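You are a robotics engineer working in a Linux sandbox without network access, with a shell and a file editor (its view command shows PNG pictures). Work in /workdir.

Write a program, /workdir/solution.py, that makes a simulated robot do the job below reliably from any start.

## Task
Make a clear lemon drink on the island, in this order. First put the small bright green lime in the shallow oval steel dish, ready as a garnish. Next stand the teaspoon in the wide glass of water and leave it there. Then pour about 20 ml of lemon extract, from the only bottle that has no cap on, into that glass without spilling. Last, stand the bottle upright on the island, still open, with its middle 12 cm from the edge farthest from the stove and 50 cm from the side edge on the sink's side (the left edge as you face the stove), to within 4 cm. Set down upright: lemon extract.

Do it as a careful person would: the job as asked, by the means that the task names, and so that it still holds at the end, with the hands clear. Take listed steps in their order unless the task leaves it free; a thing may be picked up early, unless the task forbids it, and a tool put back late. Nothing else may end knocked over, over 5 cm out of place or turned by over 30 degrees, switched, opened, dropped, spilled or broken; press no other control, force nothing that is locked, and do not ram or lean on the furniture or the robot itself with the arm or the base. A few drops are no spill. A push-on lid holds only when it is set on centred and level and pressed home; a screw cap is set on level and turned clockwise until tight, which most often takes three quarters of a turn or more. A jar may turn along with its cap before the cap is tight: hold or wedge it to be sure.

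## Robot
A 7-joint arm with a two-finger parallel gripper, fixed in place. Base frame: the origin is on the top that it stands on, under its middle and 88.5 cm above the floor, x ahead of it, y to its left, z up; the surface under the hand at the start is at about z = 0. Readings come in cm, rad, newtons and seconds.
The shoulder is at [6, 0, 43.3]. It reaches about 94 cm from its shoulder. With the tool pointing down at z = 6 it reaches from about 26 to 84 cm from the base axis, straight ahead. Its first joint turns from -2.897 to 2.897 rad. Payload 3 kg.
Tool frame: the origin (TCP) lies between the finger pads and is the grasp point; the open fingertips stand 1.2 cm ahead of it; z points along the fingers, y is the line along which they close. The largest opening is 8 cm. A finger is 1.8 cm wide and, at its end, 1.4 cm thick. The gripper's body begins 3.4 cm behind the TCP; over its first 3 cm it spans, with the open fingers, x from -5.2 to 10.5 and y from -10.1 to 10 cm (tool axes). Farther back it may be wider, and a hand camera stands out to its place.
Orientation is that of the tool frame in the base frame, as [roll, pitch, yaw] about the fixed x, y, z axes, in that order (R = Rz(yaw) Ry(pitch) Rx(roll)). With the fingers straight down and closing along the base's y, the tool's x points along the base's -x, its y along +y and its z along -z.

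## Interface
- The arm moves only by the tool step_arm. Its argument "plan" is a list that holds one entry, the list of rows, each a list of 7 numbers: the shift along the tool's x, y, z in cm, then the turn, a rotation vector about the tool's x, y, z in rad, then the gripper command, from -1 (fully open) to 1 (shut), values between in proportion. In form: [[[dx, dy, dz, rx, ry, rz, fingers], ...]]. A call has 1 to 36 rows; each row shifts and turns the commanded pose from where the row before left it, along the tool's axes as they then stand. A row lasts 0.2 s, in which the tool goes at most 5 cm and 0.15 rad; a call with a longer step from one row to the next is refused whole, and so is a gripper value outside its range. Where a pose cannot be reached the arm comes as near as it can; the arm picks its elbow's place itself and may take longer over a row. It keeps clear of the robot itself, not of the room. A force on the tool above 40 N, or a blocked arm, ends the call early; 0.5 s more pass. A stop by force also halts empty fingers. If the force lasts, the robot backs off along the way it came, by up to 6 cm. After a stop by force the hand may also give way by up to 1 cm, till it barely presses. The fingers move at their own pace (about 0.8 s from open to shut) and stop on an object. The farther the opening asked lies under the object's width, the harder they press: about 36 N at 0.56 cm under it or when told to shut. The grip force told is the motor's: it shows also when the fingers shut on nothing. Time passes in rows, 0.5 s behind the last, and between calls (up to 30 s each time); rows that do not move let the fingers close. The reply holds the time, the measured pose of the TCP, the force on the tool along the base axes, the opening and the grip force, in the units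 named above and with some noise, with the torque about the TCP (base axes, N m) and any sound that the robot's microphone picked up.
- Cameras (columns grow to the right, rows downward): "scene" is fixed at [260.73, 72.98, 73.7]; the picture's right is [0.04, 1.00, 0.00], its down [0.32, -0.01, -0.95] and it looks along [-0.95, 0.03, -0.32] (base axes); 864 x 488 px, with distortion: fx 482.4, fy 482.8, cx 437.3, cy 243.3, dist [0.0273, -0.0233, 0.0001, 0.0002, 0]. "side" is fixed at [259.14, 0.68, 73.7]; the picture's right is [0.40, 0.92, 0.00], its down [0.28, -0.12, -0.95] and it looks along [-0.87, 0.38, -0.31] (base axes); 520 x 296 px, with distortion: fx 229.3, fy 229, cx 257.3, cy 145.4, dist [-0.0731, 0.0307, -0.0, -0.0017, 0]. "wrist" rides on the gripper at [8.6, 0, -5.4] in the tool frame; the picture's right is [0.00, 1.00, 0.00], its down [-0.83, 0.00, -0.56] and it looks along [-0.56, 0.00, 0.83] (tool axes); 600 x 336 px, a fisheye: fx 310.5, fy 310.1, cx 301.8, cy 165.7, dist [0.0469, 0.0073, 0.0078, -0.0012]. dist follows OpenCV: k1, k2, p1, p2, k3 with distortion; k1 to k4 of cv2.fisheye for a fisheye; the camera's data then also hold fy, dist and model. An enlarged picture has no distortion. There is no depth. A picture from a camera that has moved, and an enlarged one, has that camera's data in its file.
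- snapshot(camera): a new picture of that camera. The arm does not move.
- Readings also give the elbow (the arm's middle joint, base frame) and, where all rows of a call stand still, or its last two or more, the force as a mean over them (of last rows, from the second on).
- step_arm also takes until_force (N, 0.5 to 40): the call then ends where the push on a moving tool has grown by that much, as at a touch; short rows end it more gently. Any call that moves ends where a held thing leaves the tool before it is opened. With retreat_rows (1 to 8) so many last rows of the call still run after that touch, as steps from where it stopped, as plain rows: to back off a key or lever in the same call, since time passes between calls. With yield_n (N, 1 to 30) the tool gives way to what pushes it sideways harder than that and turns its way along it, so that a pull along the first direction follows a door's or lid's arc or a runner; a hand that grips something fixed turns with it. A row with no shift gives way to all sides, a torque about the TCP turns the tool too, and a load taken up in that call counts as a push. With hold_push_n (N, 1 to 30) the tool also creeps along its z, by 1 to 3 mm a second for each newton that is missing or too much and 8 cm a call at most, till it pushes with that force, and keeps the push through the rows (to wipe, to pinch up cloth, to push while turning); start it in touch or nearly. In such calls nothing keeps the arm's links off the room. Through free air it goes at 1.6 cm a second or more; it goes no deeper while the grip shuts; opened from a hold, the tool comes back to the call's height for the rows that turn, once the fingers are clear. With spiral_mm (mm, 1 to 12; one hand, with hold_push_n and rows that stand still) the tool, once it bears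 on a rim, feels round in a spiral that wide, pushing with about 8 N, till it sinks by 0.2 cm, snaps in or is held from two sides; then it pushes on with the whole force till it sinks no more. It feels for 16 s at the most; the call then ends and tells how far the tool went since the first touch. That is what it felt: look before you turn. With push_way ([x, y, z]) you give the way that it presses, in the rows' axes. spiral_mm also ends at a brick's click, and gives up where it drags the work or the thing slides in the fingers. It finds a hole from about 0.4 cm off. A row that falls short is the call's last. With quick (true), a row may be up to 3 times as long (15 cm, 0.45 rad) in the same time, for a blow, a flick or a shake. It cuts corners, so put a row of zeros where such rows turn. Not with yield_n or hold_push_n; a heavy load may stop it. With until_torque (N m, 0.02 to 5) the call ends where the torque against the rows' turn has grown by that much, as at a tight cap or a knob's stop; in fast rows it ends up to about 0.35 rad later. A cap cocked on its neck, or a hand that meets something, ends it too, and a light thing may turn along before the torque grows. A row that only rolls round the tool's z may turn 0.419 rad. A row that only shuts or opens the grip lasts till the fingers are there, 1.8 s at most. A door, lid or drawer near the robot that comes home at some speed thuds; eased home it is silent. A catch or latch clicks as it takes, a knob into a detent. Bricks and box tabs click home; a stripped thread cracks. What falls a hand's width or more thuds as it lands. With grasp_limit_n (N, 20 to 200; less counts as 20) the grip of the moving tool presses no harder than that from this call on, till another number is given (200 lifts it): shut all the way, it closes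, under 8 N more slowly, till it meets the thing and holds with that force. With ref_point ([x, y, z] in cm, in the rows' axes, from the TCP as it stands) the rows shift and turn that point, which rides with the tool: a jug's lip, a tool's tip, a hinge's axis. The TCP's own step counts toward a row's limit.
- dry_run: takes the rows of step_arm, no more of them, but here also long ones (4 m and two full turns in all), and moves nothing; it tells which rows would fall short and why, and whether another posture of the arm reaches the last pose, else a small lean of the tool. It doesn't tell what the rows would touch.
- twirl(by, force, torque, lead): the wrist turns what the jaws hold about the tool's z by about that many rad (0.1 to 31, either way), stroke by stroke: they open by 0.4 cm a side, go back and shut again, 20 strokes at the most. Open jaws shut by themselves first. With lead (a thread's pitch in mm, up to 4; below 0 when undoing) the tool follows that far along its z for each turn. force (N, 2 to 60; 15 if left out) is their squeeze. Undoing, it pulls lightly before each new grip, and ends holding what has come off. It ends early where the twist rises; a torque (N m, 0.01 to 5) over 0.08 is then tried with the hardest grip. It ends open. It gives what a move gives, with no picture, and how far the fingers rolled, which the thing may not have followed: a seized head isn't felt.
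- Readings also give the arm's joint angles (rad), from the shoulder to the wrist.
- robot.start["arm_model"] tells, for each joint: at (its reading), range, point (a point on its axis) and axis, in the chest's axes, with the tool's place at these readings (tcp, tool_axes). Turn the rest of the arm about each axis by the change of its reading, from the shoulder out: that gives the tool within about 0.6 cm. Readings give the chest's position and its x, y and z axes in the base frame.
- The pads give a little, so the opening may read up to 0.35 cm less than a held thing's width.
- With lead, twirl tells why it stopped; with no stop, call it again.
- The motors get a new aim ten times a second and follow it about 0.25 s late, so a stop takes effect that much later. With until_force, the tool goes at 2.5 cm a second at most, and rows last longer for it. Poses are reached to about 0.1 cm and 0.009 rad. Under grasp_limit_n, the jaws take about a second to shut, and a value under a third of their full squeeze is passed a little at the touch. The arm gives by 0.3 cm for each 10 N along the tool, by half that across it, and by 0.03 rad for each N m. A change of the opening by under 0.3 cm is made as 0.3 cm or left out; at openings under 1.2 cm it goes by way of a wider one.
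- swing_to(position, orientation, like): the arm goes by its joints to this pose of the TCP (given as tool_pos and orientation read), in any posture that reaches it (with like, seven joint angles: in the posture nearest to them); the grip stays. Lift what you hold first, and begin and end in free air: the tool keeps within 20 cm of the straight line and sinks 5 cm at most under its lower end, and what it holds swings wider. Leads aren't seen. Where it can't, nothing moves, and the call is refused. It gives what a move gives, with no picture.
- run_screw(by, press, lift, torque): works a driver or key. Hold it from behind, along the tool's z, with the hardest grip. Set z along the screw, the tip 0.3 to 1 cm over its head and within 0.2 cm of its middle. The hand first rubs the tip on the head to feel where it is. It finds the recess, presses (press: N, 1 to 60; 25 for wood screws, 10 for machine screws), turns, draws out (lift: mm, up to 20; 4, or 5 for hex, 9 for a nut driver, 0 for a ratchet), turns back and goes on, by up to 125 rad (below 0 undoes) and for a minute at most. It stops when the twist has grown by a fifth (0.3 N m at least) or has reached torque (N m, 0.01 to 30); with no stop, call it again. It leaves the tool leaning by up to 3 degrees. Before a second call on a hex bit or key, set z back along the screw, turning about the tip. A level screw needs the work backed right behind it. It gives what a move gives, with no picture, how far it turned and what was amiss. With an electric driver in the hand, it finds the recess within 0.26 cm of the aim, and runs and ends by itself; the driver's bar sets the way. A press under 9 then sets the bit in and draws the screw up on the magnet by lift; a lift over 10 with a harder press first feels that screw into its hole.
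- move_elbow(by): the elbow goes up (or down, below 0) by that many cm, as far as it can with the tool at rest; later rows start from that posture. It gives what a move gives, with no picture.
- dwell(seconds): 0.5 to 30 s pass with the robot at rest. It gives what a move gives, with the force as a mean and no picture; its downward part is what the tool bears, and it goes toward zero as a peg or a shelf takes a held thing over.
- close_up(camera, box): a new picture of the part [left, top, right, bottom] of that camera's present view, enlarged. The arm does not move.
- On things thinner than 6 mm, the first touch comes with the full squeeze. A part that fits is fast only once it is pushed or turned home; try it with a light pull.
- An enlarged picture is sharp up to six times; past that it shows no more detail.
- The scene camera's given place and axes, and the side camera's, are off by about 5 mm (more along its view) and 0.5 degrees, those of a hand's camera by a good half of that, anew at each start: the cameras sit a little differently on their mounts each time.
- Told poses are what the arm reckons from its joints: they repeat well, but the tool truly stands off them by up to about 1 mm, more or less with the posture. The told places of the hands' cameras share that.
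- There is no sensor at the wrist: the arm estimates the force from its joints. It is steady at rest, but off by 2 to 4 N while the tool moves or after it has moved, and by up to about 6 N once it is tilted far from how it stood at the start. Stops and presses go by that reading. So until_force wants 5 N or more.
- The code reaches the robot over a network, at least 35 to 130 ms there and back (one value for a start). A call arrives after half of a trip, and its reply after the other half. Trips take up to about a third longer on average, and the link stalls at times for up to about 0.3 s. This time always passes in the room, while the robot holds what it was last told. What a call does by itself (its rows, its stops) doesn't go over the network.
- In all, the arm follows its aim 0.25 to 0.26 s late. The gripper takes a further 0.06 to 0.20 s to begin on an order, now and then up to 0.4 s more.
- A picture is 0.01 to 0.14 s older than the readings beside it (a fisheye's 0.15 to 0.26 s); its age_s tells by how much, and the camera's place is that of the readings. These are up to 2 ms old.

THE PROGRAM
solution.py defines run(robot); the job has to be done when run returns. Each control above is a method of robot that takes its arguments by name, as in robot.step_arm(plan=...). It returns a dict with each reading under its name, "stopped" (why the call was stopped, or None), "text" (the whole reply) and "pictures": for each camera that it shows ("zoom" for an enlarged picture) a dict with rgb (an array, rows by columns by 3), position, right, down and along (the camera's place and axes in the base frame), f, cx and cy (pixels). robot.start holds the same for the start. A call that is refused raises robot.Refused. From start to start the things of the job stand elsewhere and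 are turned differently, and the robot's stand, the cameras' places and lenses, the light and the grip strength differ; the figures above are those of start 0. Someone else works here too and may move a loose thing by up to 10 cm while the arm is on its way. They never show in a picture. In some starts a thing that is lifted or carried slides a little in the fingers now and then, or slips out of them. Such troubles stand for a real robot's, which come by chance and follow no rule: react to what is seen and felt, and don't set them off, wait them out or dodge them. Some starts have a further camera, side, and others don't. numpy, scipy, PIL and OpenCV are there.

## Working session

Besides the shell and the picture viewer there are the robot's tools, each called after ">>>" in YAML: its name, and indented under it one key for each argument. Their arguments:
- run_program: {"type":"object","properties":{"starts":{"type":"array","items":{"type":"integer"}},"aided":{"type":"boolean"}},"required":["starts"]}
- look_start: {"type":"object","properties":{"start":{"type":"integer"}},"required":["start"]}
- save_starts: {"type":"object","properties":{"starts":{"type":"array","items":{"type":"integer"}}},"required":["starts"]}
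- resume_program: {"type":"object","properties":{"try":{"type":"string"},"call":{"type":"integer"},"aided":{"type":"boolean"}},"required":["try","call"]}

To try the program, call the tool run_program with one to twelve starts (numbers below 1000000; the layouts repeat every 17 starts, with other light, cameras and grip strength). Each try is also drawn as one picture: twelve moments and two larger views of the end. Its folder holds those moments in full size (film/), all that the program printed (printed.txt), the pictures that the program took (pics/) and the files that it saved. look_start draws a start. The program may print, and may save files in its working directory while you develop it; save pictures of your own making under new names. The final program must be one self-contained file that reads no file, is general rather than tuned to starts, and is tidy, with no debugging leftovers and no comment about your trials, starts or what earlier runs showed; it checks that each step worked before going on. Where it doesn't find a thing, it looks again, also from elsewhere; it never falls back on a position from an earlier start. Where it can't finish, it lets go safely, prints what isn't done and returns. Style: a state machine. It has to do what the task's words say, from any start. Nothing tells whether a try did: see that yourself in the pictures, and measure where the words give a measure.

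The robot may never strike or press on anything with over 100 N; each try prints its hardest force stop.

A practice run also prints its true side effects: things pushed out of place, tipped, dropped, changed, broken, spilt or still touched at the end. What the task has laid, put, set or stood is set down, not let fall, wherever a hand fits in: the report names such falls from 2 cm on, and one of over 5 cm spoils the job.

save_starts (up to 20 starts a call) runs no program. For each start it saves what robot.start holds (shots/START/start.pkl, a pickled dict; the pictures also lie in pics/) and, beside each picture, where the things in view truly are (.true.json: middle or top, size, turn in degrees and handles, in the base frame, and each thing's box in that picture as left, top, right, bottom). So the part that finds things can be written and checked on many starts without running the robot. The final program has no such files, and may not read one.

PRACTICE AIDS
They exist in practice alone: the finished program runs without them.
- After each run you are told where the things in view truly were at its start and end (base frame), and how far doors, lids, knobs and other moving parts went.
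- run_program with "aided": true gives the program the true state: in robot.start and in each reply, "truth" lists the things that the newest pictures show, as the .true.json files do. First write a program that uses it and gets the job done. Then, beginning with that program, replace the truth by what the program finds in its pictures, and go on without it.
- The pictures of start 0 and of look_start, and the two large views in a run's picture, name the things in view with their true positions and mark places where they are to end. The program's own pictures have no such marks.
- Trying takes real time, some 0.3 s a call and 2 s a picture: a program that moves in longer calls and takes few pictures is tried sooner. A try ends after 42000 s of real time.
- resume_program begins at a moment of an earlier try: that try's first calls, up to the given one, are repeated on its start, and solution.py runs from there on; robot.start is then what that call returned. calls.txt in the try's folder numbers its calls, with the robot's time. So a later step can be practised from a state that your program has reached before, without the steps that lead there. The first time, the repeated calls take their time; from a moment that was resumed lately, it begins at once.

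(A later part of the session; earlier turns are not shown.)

```bash
cd /workdir && ls && wc -l src/*.py solution.py && cat build.sh res.sh lg.sh
```

```text
__pycache__
a.txt
b.txt
build.sh
dev
lg.sh
mont.py
pics
res.sh
runs
shots
solution.py
spoons.pkl
src
start0
t1.py
t10.py
t11.py
t12.py
t13.py
t14.py
t15.py
t16.py
t17.py
t18.py
t19.py
t2.py
t20.py
t21.py
t22.py
t23.py
t24.py
t24b.py
t25.py
t26.py
t27.py
t28.py
t29.py
t3.py
t30.py
t31.py
t32.py
t33.py
t34.py
t35.py
t36.py
t37.py
t38.py
t39.py
t39b.py
t4.py
t40.py
t41.py
t42.py
t43.py
t44.py
t45.py
t46.py
t47.py
t48.py
t49.py
t5.py
t50.py
t51.py
t52.py
t53.py
t54.py
t6.py
t7.py
t8.py
t9.py
tab.py
v
   135 src/a_head.py
   189 src/b_arm.py
   564 src/c_see.py
   186 src/d_plan.py
   604 src/e_job.py
    95 src/z_debug.py
  1788 solution.py
  3561 total
#!/bin/bash
cd /workdir; cat src/a_head.py src/b_arm.py src/c_see.py src/d_plan.py src/e_job.py > solution.py
cp solution.py dev/sol.py
if [ -n "$1" ]; then cat src/z_debug.py >> solution.py; fi
if [ -n "$2" ]; then cat $2 >> solution.py; fi
python3 -m py_compile solution.py
#!/bin/bash
# res.sh runs/NNN_startK state_file first_state : debug build that restores the Job and goes on (for resume_program)
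cat > /tmp/x_res.py <<P
def run(robot):
    global JOB
    base=pickle.load(open('/workdir/shots/%d/start.pkl' % (int('$1'.split('start')[1]) % 17),'rb'))
    for k in ('arm_model','chest position'): robot.start.setdefault(k,base[k])
    S=pickle.load(open('/workdir/$1/$2','rb'))
    for k,v in (('tool_pos',S['pose'][0]),('orientation',Rotation.from_matrix(S['pose'][1]).as_euler('xyz')),('joint angles',S['joints']),('opening',S['opening'])): robot.start.setdefault(k,v)
    spy = Spy(robot); JOB = j = spy.job = Job(spy)
    w=j.world; w.island=Island((0,0),0); vars(w.island).update(S['island'])
    w.things={k:Sighting(*v) for k,v in S['things'].items()}; j.done=S['done']
    w.grid=Grid(w.island.corner-2,w.island.corner+[116,76],0.5); w.heights=S['heights']; w.add([])
    m=[l for l in open('/workdir/$1/log.txt') if 'mount' in l][0].replace('[',' ').replace(']',' ').split()[1:]
    m=np.array(m,float); m[3:]=np.radians(m[3:]); j.arm.mount_error=m; j.arm.grip=S['grip']
    if S['load']: j.arm.load=Load(*S['load'])
    j.calibrate=lambda: (j.arm.wait(0.5), '$3')[1]
    j.run(); _print('END', sorted(j.done), {k: v for k, v in j.visits.items() if v > 1})
P
./build.sh debug /tmp/x_res.py
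#!/bin/bash
# lg.sh N [grep pattern]: logs of run number N
for d in /workdir/runs/$(printf %03d $1)_start*; do echo "#### $d"; grep -E "${2:-.}" $d/log.txt | cut -c1-${W:-170}; done
```

>>> resume_program:
  try: "023_start81"
  call: 113
  aided: true

```text
start 81: the program ran to its end; ended at 1019 s after 587 calls; force stops 0; side effects: none; picture: runs/026_start81/film.png
truly, at the start (base frame, cm): lime middle [15.8, -60.7, 2.3], turned 96.0 degrees; steel spoon rest middle [54.5, -65.1, 0.9], turned 128.0 degrees; teaspoon middle [78.8, -32.5, 0.7], turned -32.0 degrees; glass top [29.4, -67.2, 0.9], turned 86.0 degrees; two-tier wire stand middle [164.2, 146.5, 18.1], turned 0.0 degrees; lemon extract bottle middle [7.7, -72.7, 5.4], turned -119.0 degrees; tasting glass middle [29.4, -67.2, 4.6], turned 86.0 degrees; island top top [48.1, -27.5, 0.0], turned 0.0 degrees; avocado middle [42.6, -9.5, 6.4], turned 0.0 degrees; avocado middle [41.1, -24.0, 6.0], turned 0.0 degrees; avocado middle [50.6, -10.5, 6.2], turned 0.0 degrees; avocado middle [48.5, -17.1, 5.3], turned 0.0 degrees; orange middle [35.8, -6.2, 6.0], turned 0.0 degrees; avocado middle [35.7, -28.3, 5.7], turned 0.0 degrees; avocado middle [57.7, -19.4, 6.0], turned 0.0 degrees; orange middle [54.4, -4.1, 6.0], turned 0.0 degrees
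truly, at the end (base frame, cm): lime middle [55.5, -66.0, 2.8], turned 126.0 degrees; steel spoon rest middle [54.5, -65.1, 0.9], turned 128.0 degrees; teaspoon middle [42.3, -49.3, 0.7], turned -23.0 degrees; glass top [29.4, -67.2, 0.9], turned 86.0 degrees; two-tier wire stand middle [164.2, 146.5, 18.1], turned 0.0 degrees; lemon extract bottle middle [7.7, -72.7, 5.4], turned -119.0 degrees; tasting glass middle [29.4, -67.2, 4.6], turned 86.0 degrees; island top top [48.1, -27.5, 0.0], turned 0.0 degrees; avocado middle [35.7, -28.3, 5.7], turned 0.0 degrees; avocado middle [52.2, -29.0, 5.6], turned 0.0 degrees; avocado middle [41.1, -24.0, 6.0], turned 0.0 degrees; vanilla extract bottle cap middle [10.5, -46.2, 10.3], turned -3.0 degrees; avocado middle [62.9, -29.8, 5.6], turned 0.0 degrees; vanilla extract bottle middle [10.5, -46.2, 5.4], turned -3.0 degrees; avocado middle [48.5, -17.1, 5.3], turned 0.0 degrees; avocado middle [57.7, -19.4, 6.0], turned 0.0 degrees
truly, parts that move: left island drawer slides from 0 (shut) to 380 (open) mm: 0 at the start, 0 to 0 on the way, 0 at the end; right island drawer slides from 0 (shut) to 380 (open) mm: 0 at the start, 0 to 0 on the way, 0 at the end
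END [0] {'survey': 13, 'pick_spoon': 12, 'clear_hand': 10, 'set_aside': 2}
```

```bash
cd /workdir && W=190 ./lg.sh 26 '^[a-z_]+: |^poured|TRUTH|stopped|legs [45] detail \[' | head -120; cat runs/026_start81/printed.txt | tail -30
```

```text
#### /workdir/runs/026_start81
pick_spoon: no clear way to take the spoon
pick_spoon: no clear way to take the spoon
      [TRUTH t=326.5 split tomato: [77.8, -15.6, 2.8] -> [86.5, -5.7, 3.0] yaw 0.0 tilt 0]
pick_spoon: no clear way to take the spoon
      [TRUTH t=382.9 split tomato: [86.5, -5.7, 3.0] -> [77.8, -15.6, 2.8] yaw 0.0 tilt 0]
pick_spoon: no clear way to take the spoon
   plan of 1304 cpu 0.7: cost 30.51 gap 1.3 head -38 pitch 80 z 11 twist 0 legs 5 detail [ 269.    0.   80.  -89. -332.]
      [TRUTH t=482.2 split tomato: [77.8, -15.6, 2.8] -> [86.5, -5.7, 3.0] yaw 0.0 tilt 0]
      [TRUTH t=487.6 split tomato: [86.5, -5.7, 3.0] -> [77.8, -15.6, 2.8] yaw 0.0 tilt 0]
      [TRUTH t=487.6 split tomato: [77.8, -15.6, 2.8] -> [86.5, -5.7, 3.0] yaw 0.0 tilt 0]
      [TRUTH t=511.5 spoon: [77.2, -23.2, 0.7] -> [77.6, -26.2, 0.7] yaw -51.0 tilt 18]
      [TRUTH t=532.5 split tomato: [86.5, -5.7, 3.0] -> [77.8, -15.6, 2.8] yaw 0.0 tilt 0]
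      [TRUTH t=537.3 split tomato: [77.8, -15.6, 2.8] -> [86.5, -5.7, 3.0] yaw 0.0 tilt 0]
pick_spoon: no clear way to take the spoon
      [TRUTH t=591.8 split tomato: [86.5, -5.7, 3.0] -> [77.8, -15.6, 2.8] yaw 0.0 tilt 0]
pick_spoon: no clear way to take the spoon
      [TRUTH t=654.5 split tomato: [77.8, -15.6, 2.8] -> [86.5, -5.7, 3.0] yaw 0.0 tilt 0]
pick_spoon: no clear way to take the spoon
      [TRUTH t=711.0 split tomato: [86.5, -5.7, 3.0] -> [77.8, -15.6, 2.8] yaw 0.0 tilt 0]
pick_spoon: no clear way to take the spoon
pick_spoon: no clear way to take the spoon
      [TRUTH t=835.1 split tomato: [77.8, -15.6, 2.8] -> [86.5, -5.7, 3.0] yaw 0.0 tilt 0]
   plan of 1304 cpu 0.4: cost 19.41 gap 0.4 head 130 pitch 90 z 10 twist 0 legs 4 detail [-57. 180.  90.]
      [TRUTH t=871.1 split tomato: [86.5, -5.7, 3.0] -> [77.8, -15.6, 2.8] yaw 0.0 tilt 0]
      [TRUTH t=876.2 split tomato: [77.8, -15.6, 2.8] -> [86.5, -5.7, 3.0] yaw 0.0 tilt 0]
set_aside: the spoon slipped out of the fingers
      [TRUTH t=921.1 spoon: [77.6, -26.2, 0.7] -> [54.4, -43.2, 0.7] yaw -21.0 tilt 13]
      [TRUTH t=944.1 split tomato: [86.5, -5.7, 3.0] -> [77.8, -15.6, 2.8] yaw 0.0 tilt 0]
   plan of 1304 cpu 0.3: cost 9.76 gap 1.3 head 161 pitch 80 z 11 twist 0 legs 4 detail [-57. 180.  80.]
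END [0] {'survey': 13, 'pick_spoon': 12, 'clear_hand': 10, 'set_aside': 2}
```

```bash
cd /workdir && cat src/e_job.py
```

```text
# ---------------------------------------------------------------- the moves

HOVER = 27.0
LIME_GRIP_HEIGHT = 3.05
LIME_SLACK = 0.9  # fingers that open any wider wedge themselves in the dish
SPOON_OPENING = 3.6
SPOON_BOWL, SPOON_END = 4.7, -5.0  # from the spoon's middle
BOTTLE_GRIP_HEIGHT, BOTTLE_GRIP_BACK = 4.5, 0.1
POUR_READY, POUR_FIRST, POUR_LIMIT = np.radians([56, 79, 108])
SWAY = 0.08  # how far the bottle may turn in the fingers when it slides
MOST_ML_PER_RAD = 250.0  # a little more than the bottle gives when it is tilted further


def high_above(xy, shoulder):
    """The pose that looks down on a place, or as near to it as the arm gets at ease."""
    R = tool_frame(math.pi, math.radians(70 if xy[0] < 40 else 82))
    p = point(xy, 45.0) - R @ CAMERA_PLACE
    out = p[:2] - 12 * R[:2, 2] - shoulder[:2]
    p[:2] += out * (np.clip(np.linalg.norm(out), 32, 70) / np.linalg.norm(out) - 1)
    return Leg(p, R)


def lime_grip(lime, turn, pitch):
    """As for each grip: a pose high above, one close by, both with the thing in view, and the way in."""
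    R, grip = tool_frame(lime.angle + turn, pitch), point(lime.xy, LIME_GRIP_HEIGHT)
    near = grip - 6.0 * R[:, 2] + 2.0 * UP
    return [Leg(point(near, HOVER), R), Leg(near, R), Leg(grip, R)]


def spoon_grip(spoon, along, turn, pitch, *drag):
    """The lower corners of the fingertips come down to the top on both sides of the handle.

    Given a drag (x, y), they come down on the spoon instead, and a last leg slides the spoon that far.
    """
    R = tool_frame(spoon.angle + turn, pitch)
    near = aimed(R, point(spoon.xy, 0), 19.0)
    down = point(spoon.xy, 0.75 if drag else 0.1) + along * bearing(spoon.angle) - R @ [-0.9, 0, 1.2]
    legs = [Leg(p, R) for p in (point(near, HOVER), near, down + 3.0 * UP, down)]
    return legs + [Leg(down + point(drag, 0), R)] if drag else legs


def spoon_grips():
    """Costs, places along the spoon, turns and pitches of the hand: forwards, or else backwards."""
    forwards = [(0.05 * abs(pitch - 58), -3.6, 0.0, math.radians(pitch)) for pitch in (46, 52, 58, 64, 70, 76)]
    return forwards + [(8 + 0.05 * abs(pitch - 80) + 0.4 * abs(along + 1.5), along, math.pi, math.radians(pitch))
                       for pitch in (45, 52, 60, 70, 80, 90) for along in (-1.0, -2.3, -3.6)]


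def bottle_grip(bottle, heading, pitch, back):
    R = tool_frame(heading, pitch)
    grip = point(bottle.xy, BOTTLE_GRIP_HEIGHT) - BOTTLE_GRIP_BACK * bearing(heading)
    return [Leg(point(grip, HOVER) - 14.0 * bearing(heading), R), Leg(grip - back * R[:, 2], R), Leg(grip, R)]


def spoon_in_glass(glass, load, lean_to, lean, roll):
    """The pose in which the held spoon leans in the glass, its tip just over the floor."""
    *tip, radius = BALLS["spoon"][-1]
    R = rotation((lean_to + math.pi) * UP) @ rotation([0, math.pi / 2 - lean, 0]) @ rotation([roll, 0, 0])
    return load.put(tip, point(glass.xy, GLASS_FLOOR + radius + 0.25) - 1.0 * bearing(lean_to), R)


def pour_pose(xy, load, heading, towards, tilt):
    """The pose in which the held bottle is tilted towards the glass at xy, its lip low over it."""
    tilts = np.radians([0, 30, 56, 70, 85])
    place = (point(xy, np.interp(tilt, tilts, [17.5, 16.5, 14.6, 13.1, 12.0]))
             - np.interp(tilt, tilts, [8.0, 4.0, 1.0, 0.8, 0.6]) * bearing(towards))
    lip = BOTTLE_HEIGHT * UP + NECK_RADIUS * bearing(towards - heading)
    return load.put(lip, place, rotation(tilt * bearing(towards + math.pi / 2)) @ rotation(heading * UP))


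def pour_ways():
    """Costs, headings of the hand and directions of the tilt."""
    return [(0.05 * abs(abs(aside) - 46), heading, heading + math.radians(aside))
            for heading in degrees(0, 360, 15) for aside in (-70, -58, -46, -34, 34, 46, 58, 70)]


def pour_legs(xy, load, heading, towards):
    return [pour_pose(xy, load, heading, towards, tilt) for tilt in np.radians([0, 30, 56, 70, 85, 98])]


def carries(start, end, heights, shoulder):
    """Costs and legs of ways from pose to pose: up, across at some height, and down.

    A hand that has to turn far may also do so close to the robot, facing it.
    """
    turn = wrap(heading_of(end.R) - heading_of(start.R))
    outward = [math.atan2(*(p - shoulder)[1::-1]) for p in (start.p, (start.p + end.p) / 2, end.p)]
    ways = []
    for height, twist in itertools.product(heights, (turn, turn - math.copysign(2 * math.pi, turn))):
        if abs(twist) > 5.2:
            continue
        cost = 0.12 * (height - heights[0]) + 0.35 * abs(twist)
        up = Leg(point(start.p, max(start.p[2], height)), start.R)
        over = Leg(point(end.p, max(end.p[2], height)), end.R, twist)
        ways.append((cost, [up, over, end]))
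        for azimuth in outward:
            part = (azimuth + math.pi - heading_of(start.R)) % math.copysign(2 * math.pi, twist)
            if abs(twist) > 1.2 and abs(part) < abs(twist):
                via = Leg(point(shoulder + 41.0 * bearing(azimuth), (up.p[2] + over.p[2]) / 2),
                          rotation(part * UP) @ start.R, part)
                ways.append((cost + 0.6, [up, via, over._replace(twist=twist - part), end]))
    return ways


# ---------------------------------------------------------------- the job

CARRY_LIFTS = {"lime": (4, 9, 16), "spoon": (5.5, 10.5, 16.5), "bottle": (4, 8.5, 16.5)}
STEPS = ("put the lime in the dish", "stand the spoon in the glass",
         "pour the extract", "stand the bottle in its place")


class Job:
    """The state machine. Each state is a method that gives the name of the next one."""

    MOST_VISITS = 12
    MOST_FAILURES = 2

    def __init__(self, robot):
        self.robot = robot
        self.arm = Arm(robot)
        self.world = World()
        self.planner = Planner(self.arm, self.world)
        self.done = set()
        self.first_level = None
        self.tilt = POUR_FIRST
        self.failures = 0
        self.visits = Counter()
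        self.misses = Counter()
        self.last_way = None

    def run(self):
        state = "calibrate"
        while state != "finished":
            self.visits[state] += 1
            if self.visits[state] > self.MOST_VISITS:
                self.give_up()
                break
            try:
                state = getattr(self, state)()
            except (Trouble, self.robot.Refused) as trouble:
                print(f"{state}: {trouble}")
                state = self.recover(state, trouble)
        for number, step in enumerate(STEPS):
            if number not in self.done:
                print("not done:", step)

    def next_step(self):
        for number, state in enumerate(("pick_lime", "pick_spoon", "pick_bottle", "pick_bottle")):
            if number not in self.done:
                return state
        return "finished"

    # Looking

    def look(self):
        return self.arm.look().compare_with_wood(self.world.island)

    def rise(self):
        if self.arm.pose.p[2] < HOVER - 1:
            self.arm.move([Leg(point(self.arm.pose.p, HOVER), self.arm.pose.R)])

    def tour(self, poses):
        """Views from those of the poses that the empty hand gets to."""
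        views = []
        for p, R, _ in poses:
            self.rise()
            try:
                self.arm.swing(Leg(p, R), self.arm.kinematics.natural(p[None], R[None])[0])
            except self.robot.Refused:
                continue
            views.append(self.arm.look())
        return views

    def overlook(self, places):
        return self.tour([high_above(xy, self.arm.kinematics.shoulder) for xy in places])

    def sight(self, name):
        """Looks for a thing round its last place, notes it, and gives how far it lies from there."""
        view, last = self.look(), self.world.things[name]
        if name == "bottle":
            seen, least = find_bottle_outline([view], last.xy), 0.3
        else:
            finder, least = FINDERS[name]
            grid = Grid.around(last.xy, 22.0, 0.12)
            grid.free = grid.near(last.xy, 13.0)
            seen = finder([view], grid)
        if seen.score < least:
            raise Trouble(f"the {name} does not show where it was")
        turned = wrap(seen.angle - last.angle) if name == "spoon" else wrap(2 * (seen.angle - last.angle)) / 2
        self.world.things[name] = seen._replace(angle=last.angle + turned)
        return np.linalg.norm(seen.xy - last.xy) + abs(turned) * (6.0 if name == "spoon" else 1.0)

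    def inspect(self, name, facing=None):
        """Brings the camera over a thing and sights it; tries other sides if it does not show."""
        load, tried = self.arm.load, []
        target = point(self.world.things[name].xy, {"glass": 7.0, "bottle": 5.0}.get(name, 2.0))
        while True:
            options = []
            for heading in degrees(0, 360, 15):
                shunned = sum(8 * (abs(wrap(heading - h)) < 0.9) for h in tried)
                shunned += 0 if facing is None else 3 * max(abs(wrap(heading - facing)) - 0.5, 0)
                for cost, end in self.look_poses(name, target, heading):
                    cost += shunned + 0.03 * np.linalg.norm(end.p - self.arm.pose.p)
                    options += [Option(cost + extra, legs, heading) for extra, legs in self.carries(end)]
            plan = self.planner.choose(options, f"look at the {name}", target=load and load.name)
            self.arm.move(plan.legs, self.pace())
            tried.append(plan.detail)
            try:
                return self.sight(name)
            except Trouble:
                if len(tried) == 3 or self.arm.load is not load:
                    raise

    def look_poses(self, name, target, heading):
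        """Costs and poses from which the target shows beside what the hand holds."""
        load = self.arm.load
        if not load:
            frames = [tool_frame(heading, pitch) for pitch in np.radians((30, 88) if name == "bottle" else (62, 78))]
            return [(0.5 * k, Leg(aimed(R, target - 2.0 * R[:, 0], 32.0), R)) for k, R in enumerate(frames)]
        if load.name == "bottle":
            return [(0.1 * z, load.put(np.zeros(3), point(target, z) - back * bearing(heading), rotation(heading * UP)))
                    for z, back in ((7.0, 17.0), (11.0, 20.0), (17.0, 24.0))]
        frames = [tool_frame(heading, math.radians(pitch)) for pitch in (50, 65, 80)]
        shifts = [(0, -8.0, 0), (0, 8.0, 0)] if load.name == "spoon" else [(4.0, 0, 2.0)]
        return [(0.3 * k + 0.1 * far, Leg(aimed(R, target - R @ shift, far), R))
                for k, R in enumerate(frames) for shift in shifts for far in (22.0, 28.0)]

    def carries(self, end, heights=None):
        load = self.arm.load
        heights = heights or ([load.height + lift for lift in CARRY_LIFTS[load.name]] if load else [20.0])
        return carries(self.arm.pose, end, heights, self.arm.kinematics.shoulder)

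    def pace(self):
        return 0.55 if self.arm.load and self.arm.load.name == "bottle" else 0.9

    # Taking and letting go

    def hover(self, name, grip, ways):
        """Swings over a thing for the best way to take it. Ways that ended in trouble cost more."""
        options = [Option(cost + self.misses[name, tuple(way)], grip(self.world.things[name], *way), tuple(way))
                   for cost, *way in ways]
        for plan in self.planner.rank(options, target=name, swung=True)[:3]:
            try:
                self.arm.swing(plan.legs[0], plan.posture)
            except self.robot.Refused:
                continue
            if self.arm.reaches(plan.legs[1:]):
                self.last_way = name, plan.detail
                return plan.detail
        raise Trouble(f"no clear way to take the {name}")

    def approach(self, name, grip, ways, opening):
        """Brings the open hand close to a thing, planning anew whenever the thing has moved."""
        for _ in range(4):
            self.rise()
            self.arm.fingers(opening)
            way = self.hover(name, grip, ways)
            if self.sight(name) < 1.2:
                self.arm.move(grip(self.world.things[name], *way)[1:2], 0.7)
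                if self.sight(name) < 1.2:
                    return grip(self.world.things[name], *way)
        raise Trouble(f"the {name} does not stay in its place")

    def shut(self, name, widths, force):
        """Grips the thing between the fingers, checks its width and lifts it off the top."""
        self.arm.fingers(0.0, grasp_limit_n=force)
        self.arm.wait(0.5)
        if not widths[0] < self.arm.opening < widths[1]:
            raise Trouble(f"the fingers did not shut on the {name}")
        self.arm.load = Load.taken(name, self.arm.opening, self.arm.pose, self.world.things[name])
        self.failures = 0
        self.arm.move([Leg(self.arm.pose.p + 4.0 * UP, self.arm.pose.R)], 0.3)

    def check_grip(self):
        load = self.arm.load
        if has_slid(self.arm.look(at_load=True), load.name, load.frame(self.arm.pose)):
            raise LooseGrip(f"the {load.name} has slid in the fingers")

    def lower(self, leg, margin):
        """Lowers the load until it stands; raises if it meets something too high."""
        near = Leg(leg.p + (margin + 0.5) * UP, leg.R)
        if self.arm.pose.p[2] < near.p[2] or self.arm.feel(near, 0.5) < 0.6:
            self.arm.feel(Leg(leg.p - 0.8 * UP, leg.R), 0.2)
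        if self.arm.pose.p[2] > leg.p[2] + margin:
            self.arm.move([Leg(self.arm.pose.p + 3.0 * UP, leg.R)], 0.3)
            raise Trouble("something is in the way below")

    def release(self, opening, away):
        self.arm.load = None
        self.arm.fingers(opening)
        self.arm.move(away, 0.4)

    def stand(self, spots, what):
        """Sets the load down as it was taken, at the best of the spots (cost, xy, heading)."""
        load, options = self.arm.load, []
        opening = min(FULL_OPENING, load.width + 3.5)
        for (cost, xy, heading), back in itertools.product(spots, (4.5, 1.5)):
            end = load.put(np.zeros(3), point(xy, 0), rotation(heading * UP))
            clear = end.p - back * end.R[:, 2]
            away = [Leg(clear, end.R), Leg(point(clear, 20.0), end.R)]
            options += [Option(cost + extra + 0.6 * (back < 2), legs + away, Sighting(xy, heading, 0.0))
                        for extra, legs in self.carries(end)]
        plan = self.planner.choose(options, what, target=load.name, opening=opening)
        self.arm.move(plan.legs[:-3], self.pace())
        self.lower(plan.legs[-3], SLIDE + 0.5)
        self.world.things[load.name] = plan.detail
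        higher = self.arm.pose.p - plan.legs[-3].p
        self.release(opening, [Leg(leg.p + higher, leg.R) for leg in plan.legs[-2:]])

    def awkwardness(self, name, xy):
        """A cost for leaving a thing out of easy reach, or close to other things or the edge."""
        reach = np.linalg.norm(xy - self.arm.kinematics.shoulder[:2])
        room = min(self.world.island.inset(xy), self.world.distance(point(xy, 1.0)[None], [name])[0])
< truncated lines 314-319 >
...spoon_grips():
            p, R, _ = spoon_grip(spoon, *way)[-1]
            if cost < min(costs) and not self.arm.kinematics.too_far(p, R):
                gap = self.planner.hand_gap(p[None], R[None], SPOON_OPENING, "spoon", None)
                costs.append(cost + self.planner.crowding(gap))
        return min(costs)

    def spoon_drags(self):
        """Ways to drag the spoon, past other things, to where the hand has more room."""
        spoon, drags = self.world.things["spoon"], []
        line = point(spoon.xy, 1.0) + np.linspace(-7, 7, 8)[:, None] * bearing(spoon.angle)
        for far, direction in itertools.product((6.0, 10.0, 16.0), degrees(0, 360, 15)):
            shift = far * bearing(direction)
            way = line + np.linspace(0, 1, 12)[:, None, None] * shift
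            rooms = np.minimum(self.world.distance(way, ["spoon"]), self.world.island.inset(way)).min(1)
            if rooms.min() > min(rooms[0] - 0.3, 1.5):
                there = spoon._replace(xy=spoon.xy + shift[:2])
                cost = 0.1 * far + 0.5 * (self.awkwardness("spoon", there.xy) + self.tightness(there))
                drags.append((cost, *shift[:2]))
        holds = [(12, SPOON_BOWL, turn) for turn in degrees(0, 360, 20)]
        holds += [(16, SPOON_END, turn) for turn in degrees(0, 360, 20) if abs(math.cos(turn)) > 0.4]
        return [(cost + extra, *hold, pitch, *drag) for cost, *hold in holds
                for pitch in np.radians([38, 48, 62, 80]) for extra, *drag in sorted(drags)[:10]]

    def put_aside(self):
        """Sets the load down on a free spot near the hand, where it is easy to take again."""
        load, spots = self.arm.load, []
        below = load.frame(self.arm.pose).p
        for xy in below[:2] + lattice(*[np.arange(-24, 25, 6.0)] * 2):
            out = xy - self.arm.kinematics.shoulder[:2]
            cost = 0.1 * np.linalg.norm(xy - below[:2]) + self.awkwardness(load.name, xy)
            for heading in degrees(0, 360, 20):
                askew = abs(wrap(heading - math.atan2(out[1], out[0]))) if load.name == "spoon" else 0.0
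                spots.append((cost + 3.0 * max(askew - 1.0, 0), xy, heading))
        self.stand(sorted(spots, key=lambda spot: spot[0])[:300], "set it aside")

    # States

    def calibrate(self):
        """Finds how the wrist camera really sits, from views of the top with the hand turned many ways."""
        self.arm.fingers(FULL_OPENING)
        frames = [tool_frame(*np.radians(angles)) for angles in ((270, 70), (90, 70), (15, 35), (90, 30), (170, 40))]
        views = self.tour([Leg(aimed(R, point((45, -30), 0), 41.0 + 5.0 * R[2, 2]), R) for R in frames])
        views += self.overlook([(46, -34), (46, -14), (26, -14), (26, -34)])
        self.arm.mount_error = find_mount_error(views)
        return "survey"

    def survey(self):
        """Finds the island's corner, the five things and what else stands in the way."""
        self.rise()
        self.arm.fingers(FULL_OPENING)
        shift = 4.0 * bearing(2.4 * self.visits["survey"])[:2] * (self.visits["survey"] > 1)
        views = self.overlook(np.array([(8, -38), (-14, -52), (-10, -66), (12, -64)]) + shift)
        self.world.island = self.world.island or find_island(views)
        if not self.world.island:
            raise Trouble("the island's corner does not show")
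        views += self.overlook([self.world.island.place(*spot) + shift for spot in (
            (40, 4), (60, 8), (76, 22), (74, 44), (96, 44), (92, 64), (56, 46), (54, 26), (36, 24), (36, 44))])
        for view in views:
            view.compare_with_wood(self.world.island)
        grid = Grid(self.world.island.corner, self.world.island.corner + [112, 62], 0.2)
        self.world.things = find_things(views, grid)
        self.world.map(views)
        self.review()
        return self.next_step()

    def goal(self):
        return self.world.island.place(GOAL_FROM_SIDE, GOAL_FROM_FAR)

    def review(self):
        """Ticks off the steps whose result shows in the latest sightings."""
        things = self.world.things
        off = rotation(-things["dish"].angle * UP) @ point(things["lime"].xy - things["dish"].xy, 0)
        results = {0: np.linalg.norm(off[:2] / DISH_AXES) < 0.6,
                   1: "standing spoon" in things,
                   3: 2 in self.done and np.linalg.norm(things["bottle"].xy - self.goal()) < GOAL_TOLERANCE - 0.5}
        self.done = (self.done & {2}) | {number for number, holds in results.items() if holds}

    def pick_lime(self):
        ways = [(0.03 * abs(off) + 0.03 * abs(80 - pitch), math.radians(off + half), math.radians(pitch))
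                for off in (0, -15, 15, -30, 30, -50, 50, 90) for half in (0, 180) for pitch in (90, 75, 60, 45)]
        legs = self.approach("lime", lime_grip, ways, FULL_OPENING)
        if self.arm.feel(legs[2], 0.35) > 0.6:
            raise Trouble("the hand met something on its way to the lime")
        self.shut("lime", (3.8, 6.3), 25.0)
        return "place_lime"

    def place_lime(self):
        self.inspect("dish")
        dish, load = self.world.things["dish"], self.arm.load
        options = []
        out = dish.xy - self.arm.kinematics.shoulder[:2]
        outward, taken = math.atan2(out[1], out[0]), pitch_of(load.R.T)
        for heading, pitch, short in itertools.product(outward + degrees(0, 360, 15),
                                                       np.radians([46, 52, 60, 75, 90]), (0.0, 1.0, 1.8)):
            middle = point(dish.xy, LIME_HEIGHT / 2 + DISH_FLOOR) - short * bearing(outward)
            end = load.put(BALLS["lime"][0, :3], middle, tool_frame(heading, pitch) @ load.R)
            cost = 2.3 * abs(pitch - taken) + 1.2 * abs(math.cos(heading - dish.angle)) + short ** 2
            options += [Option(cost + extra, legs) for extra, legs in self.carries(end)]
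        plan = self.planner.choose(options, "reach the dish", target="lime", receiver="dish", opening=6.5)
        self.arm.move(plan.legs[:-1], self.pace())
        self.lower(plan.legs[-1], 2.0)
        self.world.things["lime"] = self.world.things["lime"]._replace(xy=dish.xy)
        self.release(load.width + LIME_SLACK, [Leg(self.arm.pose.p + 7.0 * UP, self.arm.pose.R)])
        return "check_lime"

    def check_lime(self):
        self.arm.fingers(FULL_OPENING)
        self.inspect("dish")
        self.sight("lime")
        self.review()
        return self.next_step()

    def pick_spoon(self):
        """A spoon in a tight spot is first dragged out; one that is taken backwards is first turned round."""
        ways = spoon_grips() + self.spoon_drags()
        _, near, above, down, *drag = self.approach("spoon", spoon_grip, ways, SPOON_OPENING)
        self.arm.fingers(0.0 if drag else SPOON_OPENING)
        self.arm.move([near, above], 0.4)
        self.arm.feel(Leg(down.p + 1.0 * UP, down.R), 0.3)
        if self.arm.pose.p[2] < down.p[2] + 1.3:
            self.arm.feel(Leg(down.p - 0.5 * UP, down.R), 0.1)
        if self.arm.pose.p[2] > down.p[2] + 0.45:
            raise Trouble("the hand met something on its way to the spoon")
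        if drag:
            self.arm.drag(drag[0].p - down.p)
            return "survey"
        self.arm.move([Leg(self.arm.pose.p + 0.05 * UP, down.R)], 0.2)
        self.shut("spoon", (0.2, 1.8), 40.0)
        return "place_spoon" if self.arm.load.R[2, 0] > 0.1 else "set_aside"

    def free_side(self):
        """The side of the glass where the spoon's handle is least in the way of the pour."""
        bottle, xy = self.world.things["bottle"], self.world.things["glass"].xy
        load = Load.taken("bottle", 2 * BOTTLE_RADIUS, bottle_grip(bottle, 0.0, math.radians(22), 0.0)[2], bottle)
        options = [Option(cost, pour_legs(xy, load, *way), way) for cost, *way in pour_ways()]
        plans = Planner(Arm(self.robot), self.world).rank(options, target="bottle", opening=4.6, swung=True)
        if not plans:
            raise Trouble("no clear way to pour")
        heading, towards = plans[0].detail
        return towards + math.copysign(math.pi / 2, heading - towards)

    def place_spoon(self):
        confirmed = self.inspect("glass") < 1.0 and self.failures > 0
        self.check_grip()
        side = self.free_side()
        glass, load = self.world.things["glass"], self.arm.load
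        options = []
        for lean_to, lean, roll in itertools.product(side + degrees(-180, 180, 15), (20, 12), (0, -35, 35, -70, 70)):
            inside = spoon_in_glass(glass, load, lean_to, math.radians(lean), math.radians(roll))
            above = Leg(inside.p + (GLASS_HEIGHT + 1.2) * UP, inside.R)
            away = Leg(inside.p - 3.0 * inside.R[:, 2] + 2.0 * UP, inside.R)
            cost = 2.5 * abs(wrap(lean_to - side)) + 0.02 * abs(roll) + 0.1 * (20 - lean)
            options += [Option(cost + extra, [*legs, inside, away], lean_to)
                        for extra, legs in self.carries(above, (above.p[2],))]
        plan = self.planner.choose(options, "reach the glass", target="spoon", receiver="glass", opening=2.4)
        *carry, inside, away = plan.legs
        self.arm.move(carry, 0.7)
        self.check_grip()
        if self.arm.feel(inside, 0.4) > 1.5 or not (confirmed or glass_stands_at(self.arm.look(), glass.xy)):
            self.arm.move([Leg(carry[-1].p, carry[-1].R)], 0.4)
            raise Trouble("the spoon did not go into the glass")
        del self.world.things["spoon"]
        self.world.things["standing spoon"] = Sighting(glass.xy, plan.detail, 0.0)
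        self.release(2.4, [away, Leg(point(away.p, 22.0), away.R)])
        return "check_spoon"

    def check_spoon(self):
        self.arm.fingers(FULL_OPENING)
        self.inspect("glass")
        views = [self.look()]
        p, R, _ = self.arm.pose
        sidesteps = [Option(0.0, [Leg(p + shift * R[:, 1], R)]) for shift in (-9.0, 9.0)]
        self.arm.move(self.planner.choose(sidesteps, "look at the spoon").legs)
        handle = find_standing_spoon([*views, self.look()], self.world.things["glass"].xy)
        if handle.score < HANDLE_SHOWS:
            raise Trouble("the spoon does not show in the glass")
        self.world.things["standing spoon"] = handle
        self.review()
        return self.next_step()

    def pick_bottle(self):
        ways = [(0.25 * abs(pitch - 21) + 0.3 * (7 - back), heading, math.radians(pitch), back)
                for heading in degrees(0, 360, 10) for pitch in (19, 23, 27) for back in (7.0, 5.0)]
        _, near, grip = self.approach("bottle", bottle_grip, ways, FULL_OPENING)
        self.arm.move([near], 0.4)
        if self.arm.feel(grip, 0.35) > 0.6:
            raise Trouble("the hand met something on its way to the bottle")
        self.shut("bottle", (4.2, 5.1), 200.0)
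        self.tilt = max(POUR_FIRST, self.tilt - SWAY)
        return "place_bottle" if 2 in self.done else "pour"

    def plan_pour(self):
        options = []
        for cost, *way in pour_ways():
            upright, *tilted = pour_legs(self.world.things["glass"].xy, self.arm.load, *way)
            options += [Option(cost + extra, legs + tilted, way) for extra, legs in self.carries(upright)]
        return self.planner.choose(options, "pour", target="bottle", receiver="glass")

    def pour(self):
        confirmed = self.inspect("glass", facing=self.plan_pour().detail[0]) < 1.0 and self.failures > 0
        self.check_grip()
        plan, xy, load = self.plan_pour(), self.world.things["glass"].xy, self.arm.load
        self.arm.move(plan.legs[:-5], self.pace())
        self.check_grip()
        if not (confirmed or glass_stands_at(self.arm.look(), xy)):
            raise Trouble("the glass is no longer where it was")
        upright, half_way, ready = pour_legs(xy, load, *plan.detail)[:3]
        self.arm.move([half_way, ready], 0.4)
        try:
            self.dose(xy, lambda tilt: pour_pose(xy, load, *plan.detail, tilt))
        finally:
            self.arm.move([ready, half_way, upright], 0.4)
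        self.done.add(2)
        return "place_bottle"

    def dose(self, xy, pose):
        """Tilts a little further each time, and back to read the water's level, till the dose is in."""
        view = earlier = self.arm.look(2.0)
        error = height_error(view, find_water(view, xy))
        missing, slid_before = math.inf, False
        while True:
            level = find_water(view, xy, error)[2]
            self.first_level = self.first_level or level
            before, missing = missing, DOSE_ML - water_between(self.first_level, level)
            if missing < 2.0:
                print(f"poured {DOSE_ML - missing:.1f} ml")
                return
            if self.tilt > POUR_LIMIT:
                raise Trouble("the bottle gives no more")
            if not same_grip(earlier, view):
                if slid_before:
                    raise LooseGrip("the bottle keeps sliding in the fingers")
                self.tilt, slid_before = max(POUR_FIRST, self.tilt - SWAY), True
            nothing_came = before - missing < 0.7
            self.tilt += min(missing + 3.0 * nothing_came, DOSE_ML) / MOST_ML_PER_RAD
            way = [pose(tilt) for tilt in np.linspace(POUR_READY, self.tilt - 0.1, 4)]
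            self.arm.move(way[1:], 0.45)
            self.arm.move([pose(self.tilt)], 0.1)
            self.arm.wait(3.0)
            self.arm.move(way[::-1], 0.45)
            earlier, view = view, self.arm.look(2.5)

    def place_bottle(self):
        spots = [(far * far, self.goal() + far * bearing(angle)[:2])
                 for far in (1.3, 2.4) for angle in degrees(0, 360, 45)]
        self.stand([(*spot, heading) for spot in [(0.0, self.goal()), *spots] for heading in degrees(0, 360, 15)],
                   "stand the bottle in its place")
        return "check_bottle"

    def check_bottle(self):
        self.inspect("bottle")
        self.review()
        return self.next_step()

    def recover(self, state, trouble):
        """After trouble: tries the state again while the load is held well, else looks round anew."""
        self.failures += 1
        self.misses[self.last_way] += 1
        if not self.arm.load:
            return "clear_hand"
        held_well = not isinstance(trouble, LooseGrip) and not state.startswith("pick")
        return state if held_well and self.failures < self.MOST_FAILURES else "set_aside"

    def set_aside(self):
        self.put_aside()
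        return "survey"

    def clear_hand(self):
        p, R, _ = self.arm.pose
        if p[2] < HOVER - 1:
            self.release(np.clip(self.arm.opening + 2.5, 2.4, FULL_OPENING), [Leg(p - 2.0 * R[:, 2] + 0.5 * UP, R)])
        return "survey"

    def give_up(self):
        """Leaves the hand empty and clear."""
        try:
            if self.arm.load:
                self.put_aside()
            self.rise()
        except (Trouble, self.robot.Refused) as trouble:
            print(f"giving up: {trouble}")


def run(robot):
    Job(robot).run()
```

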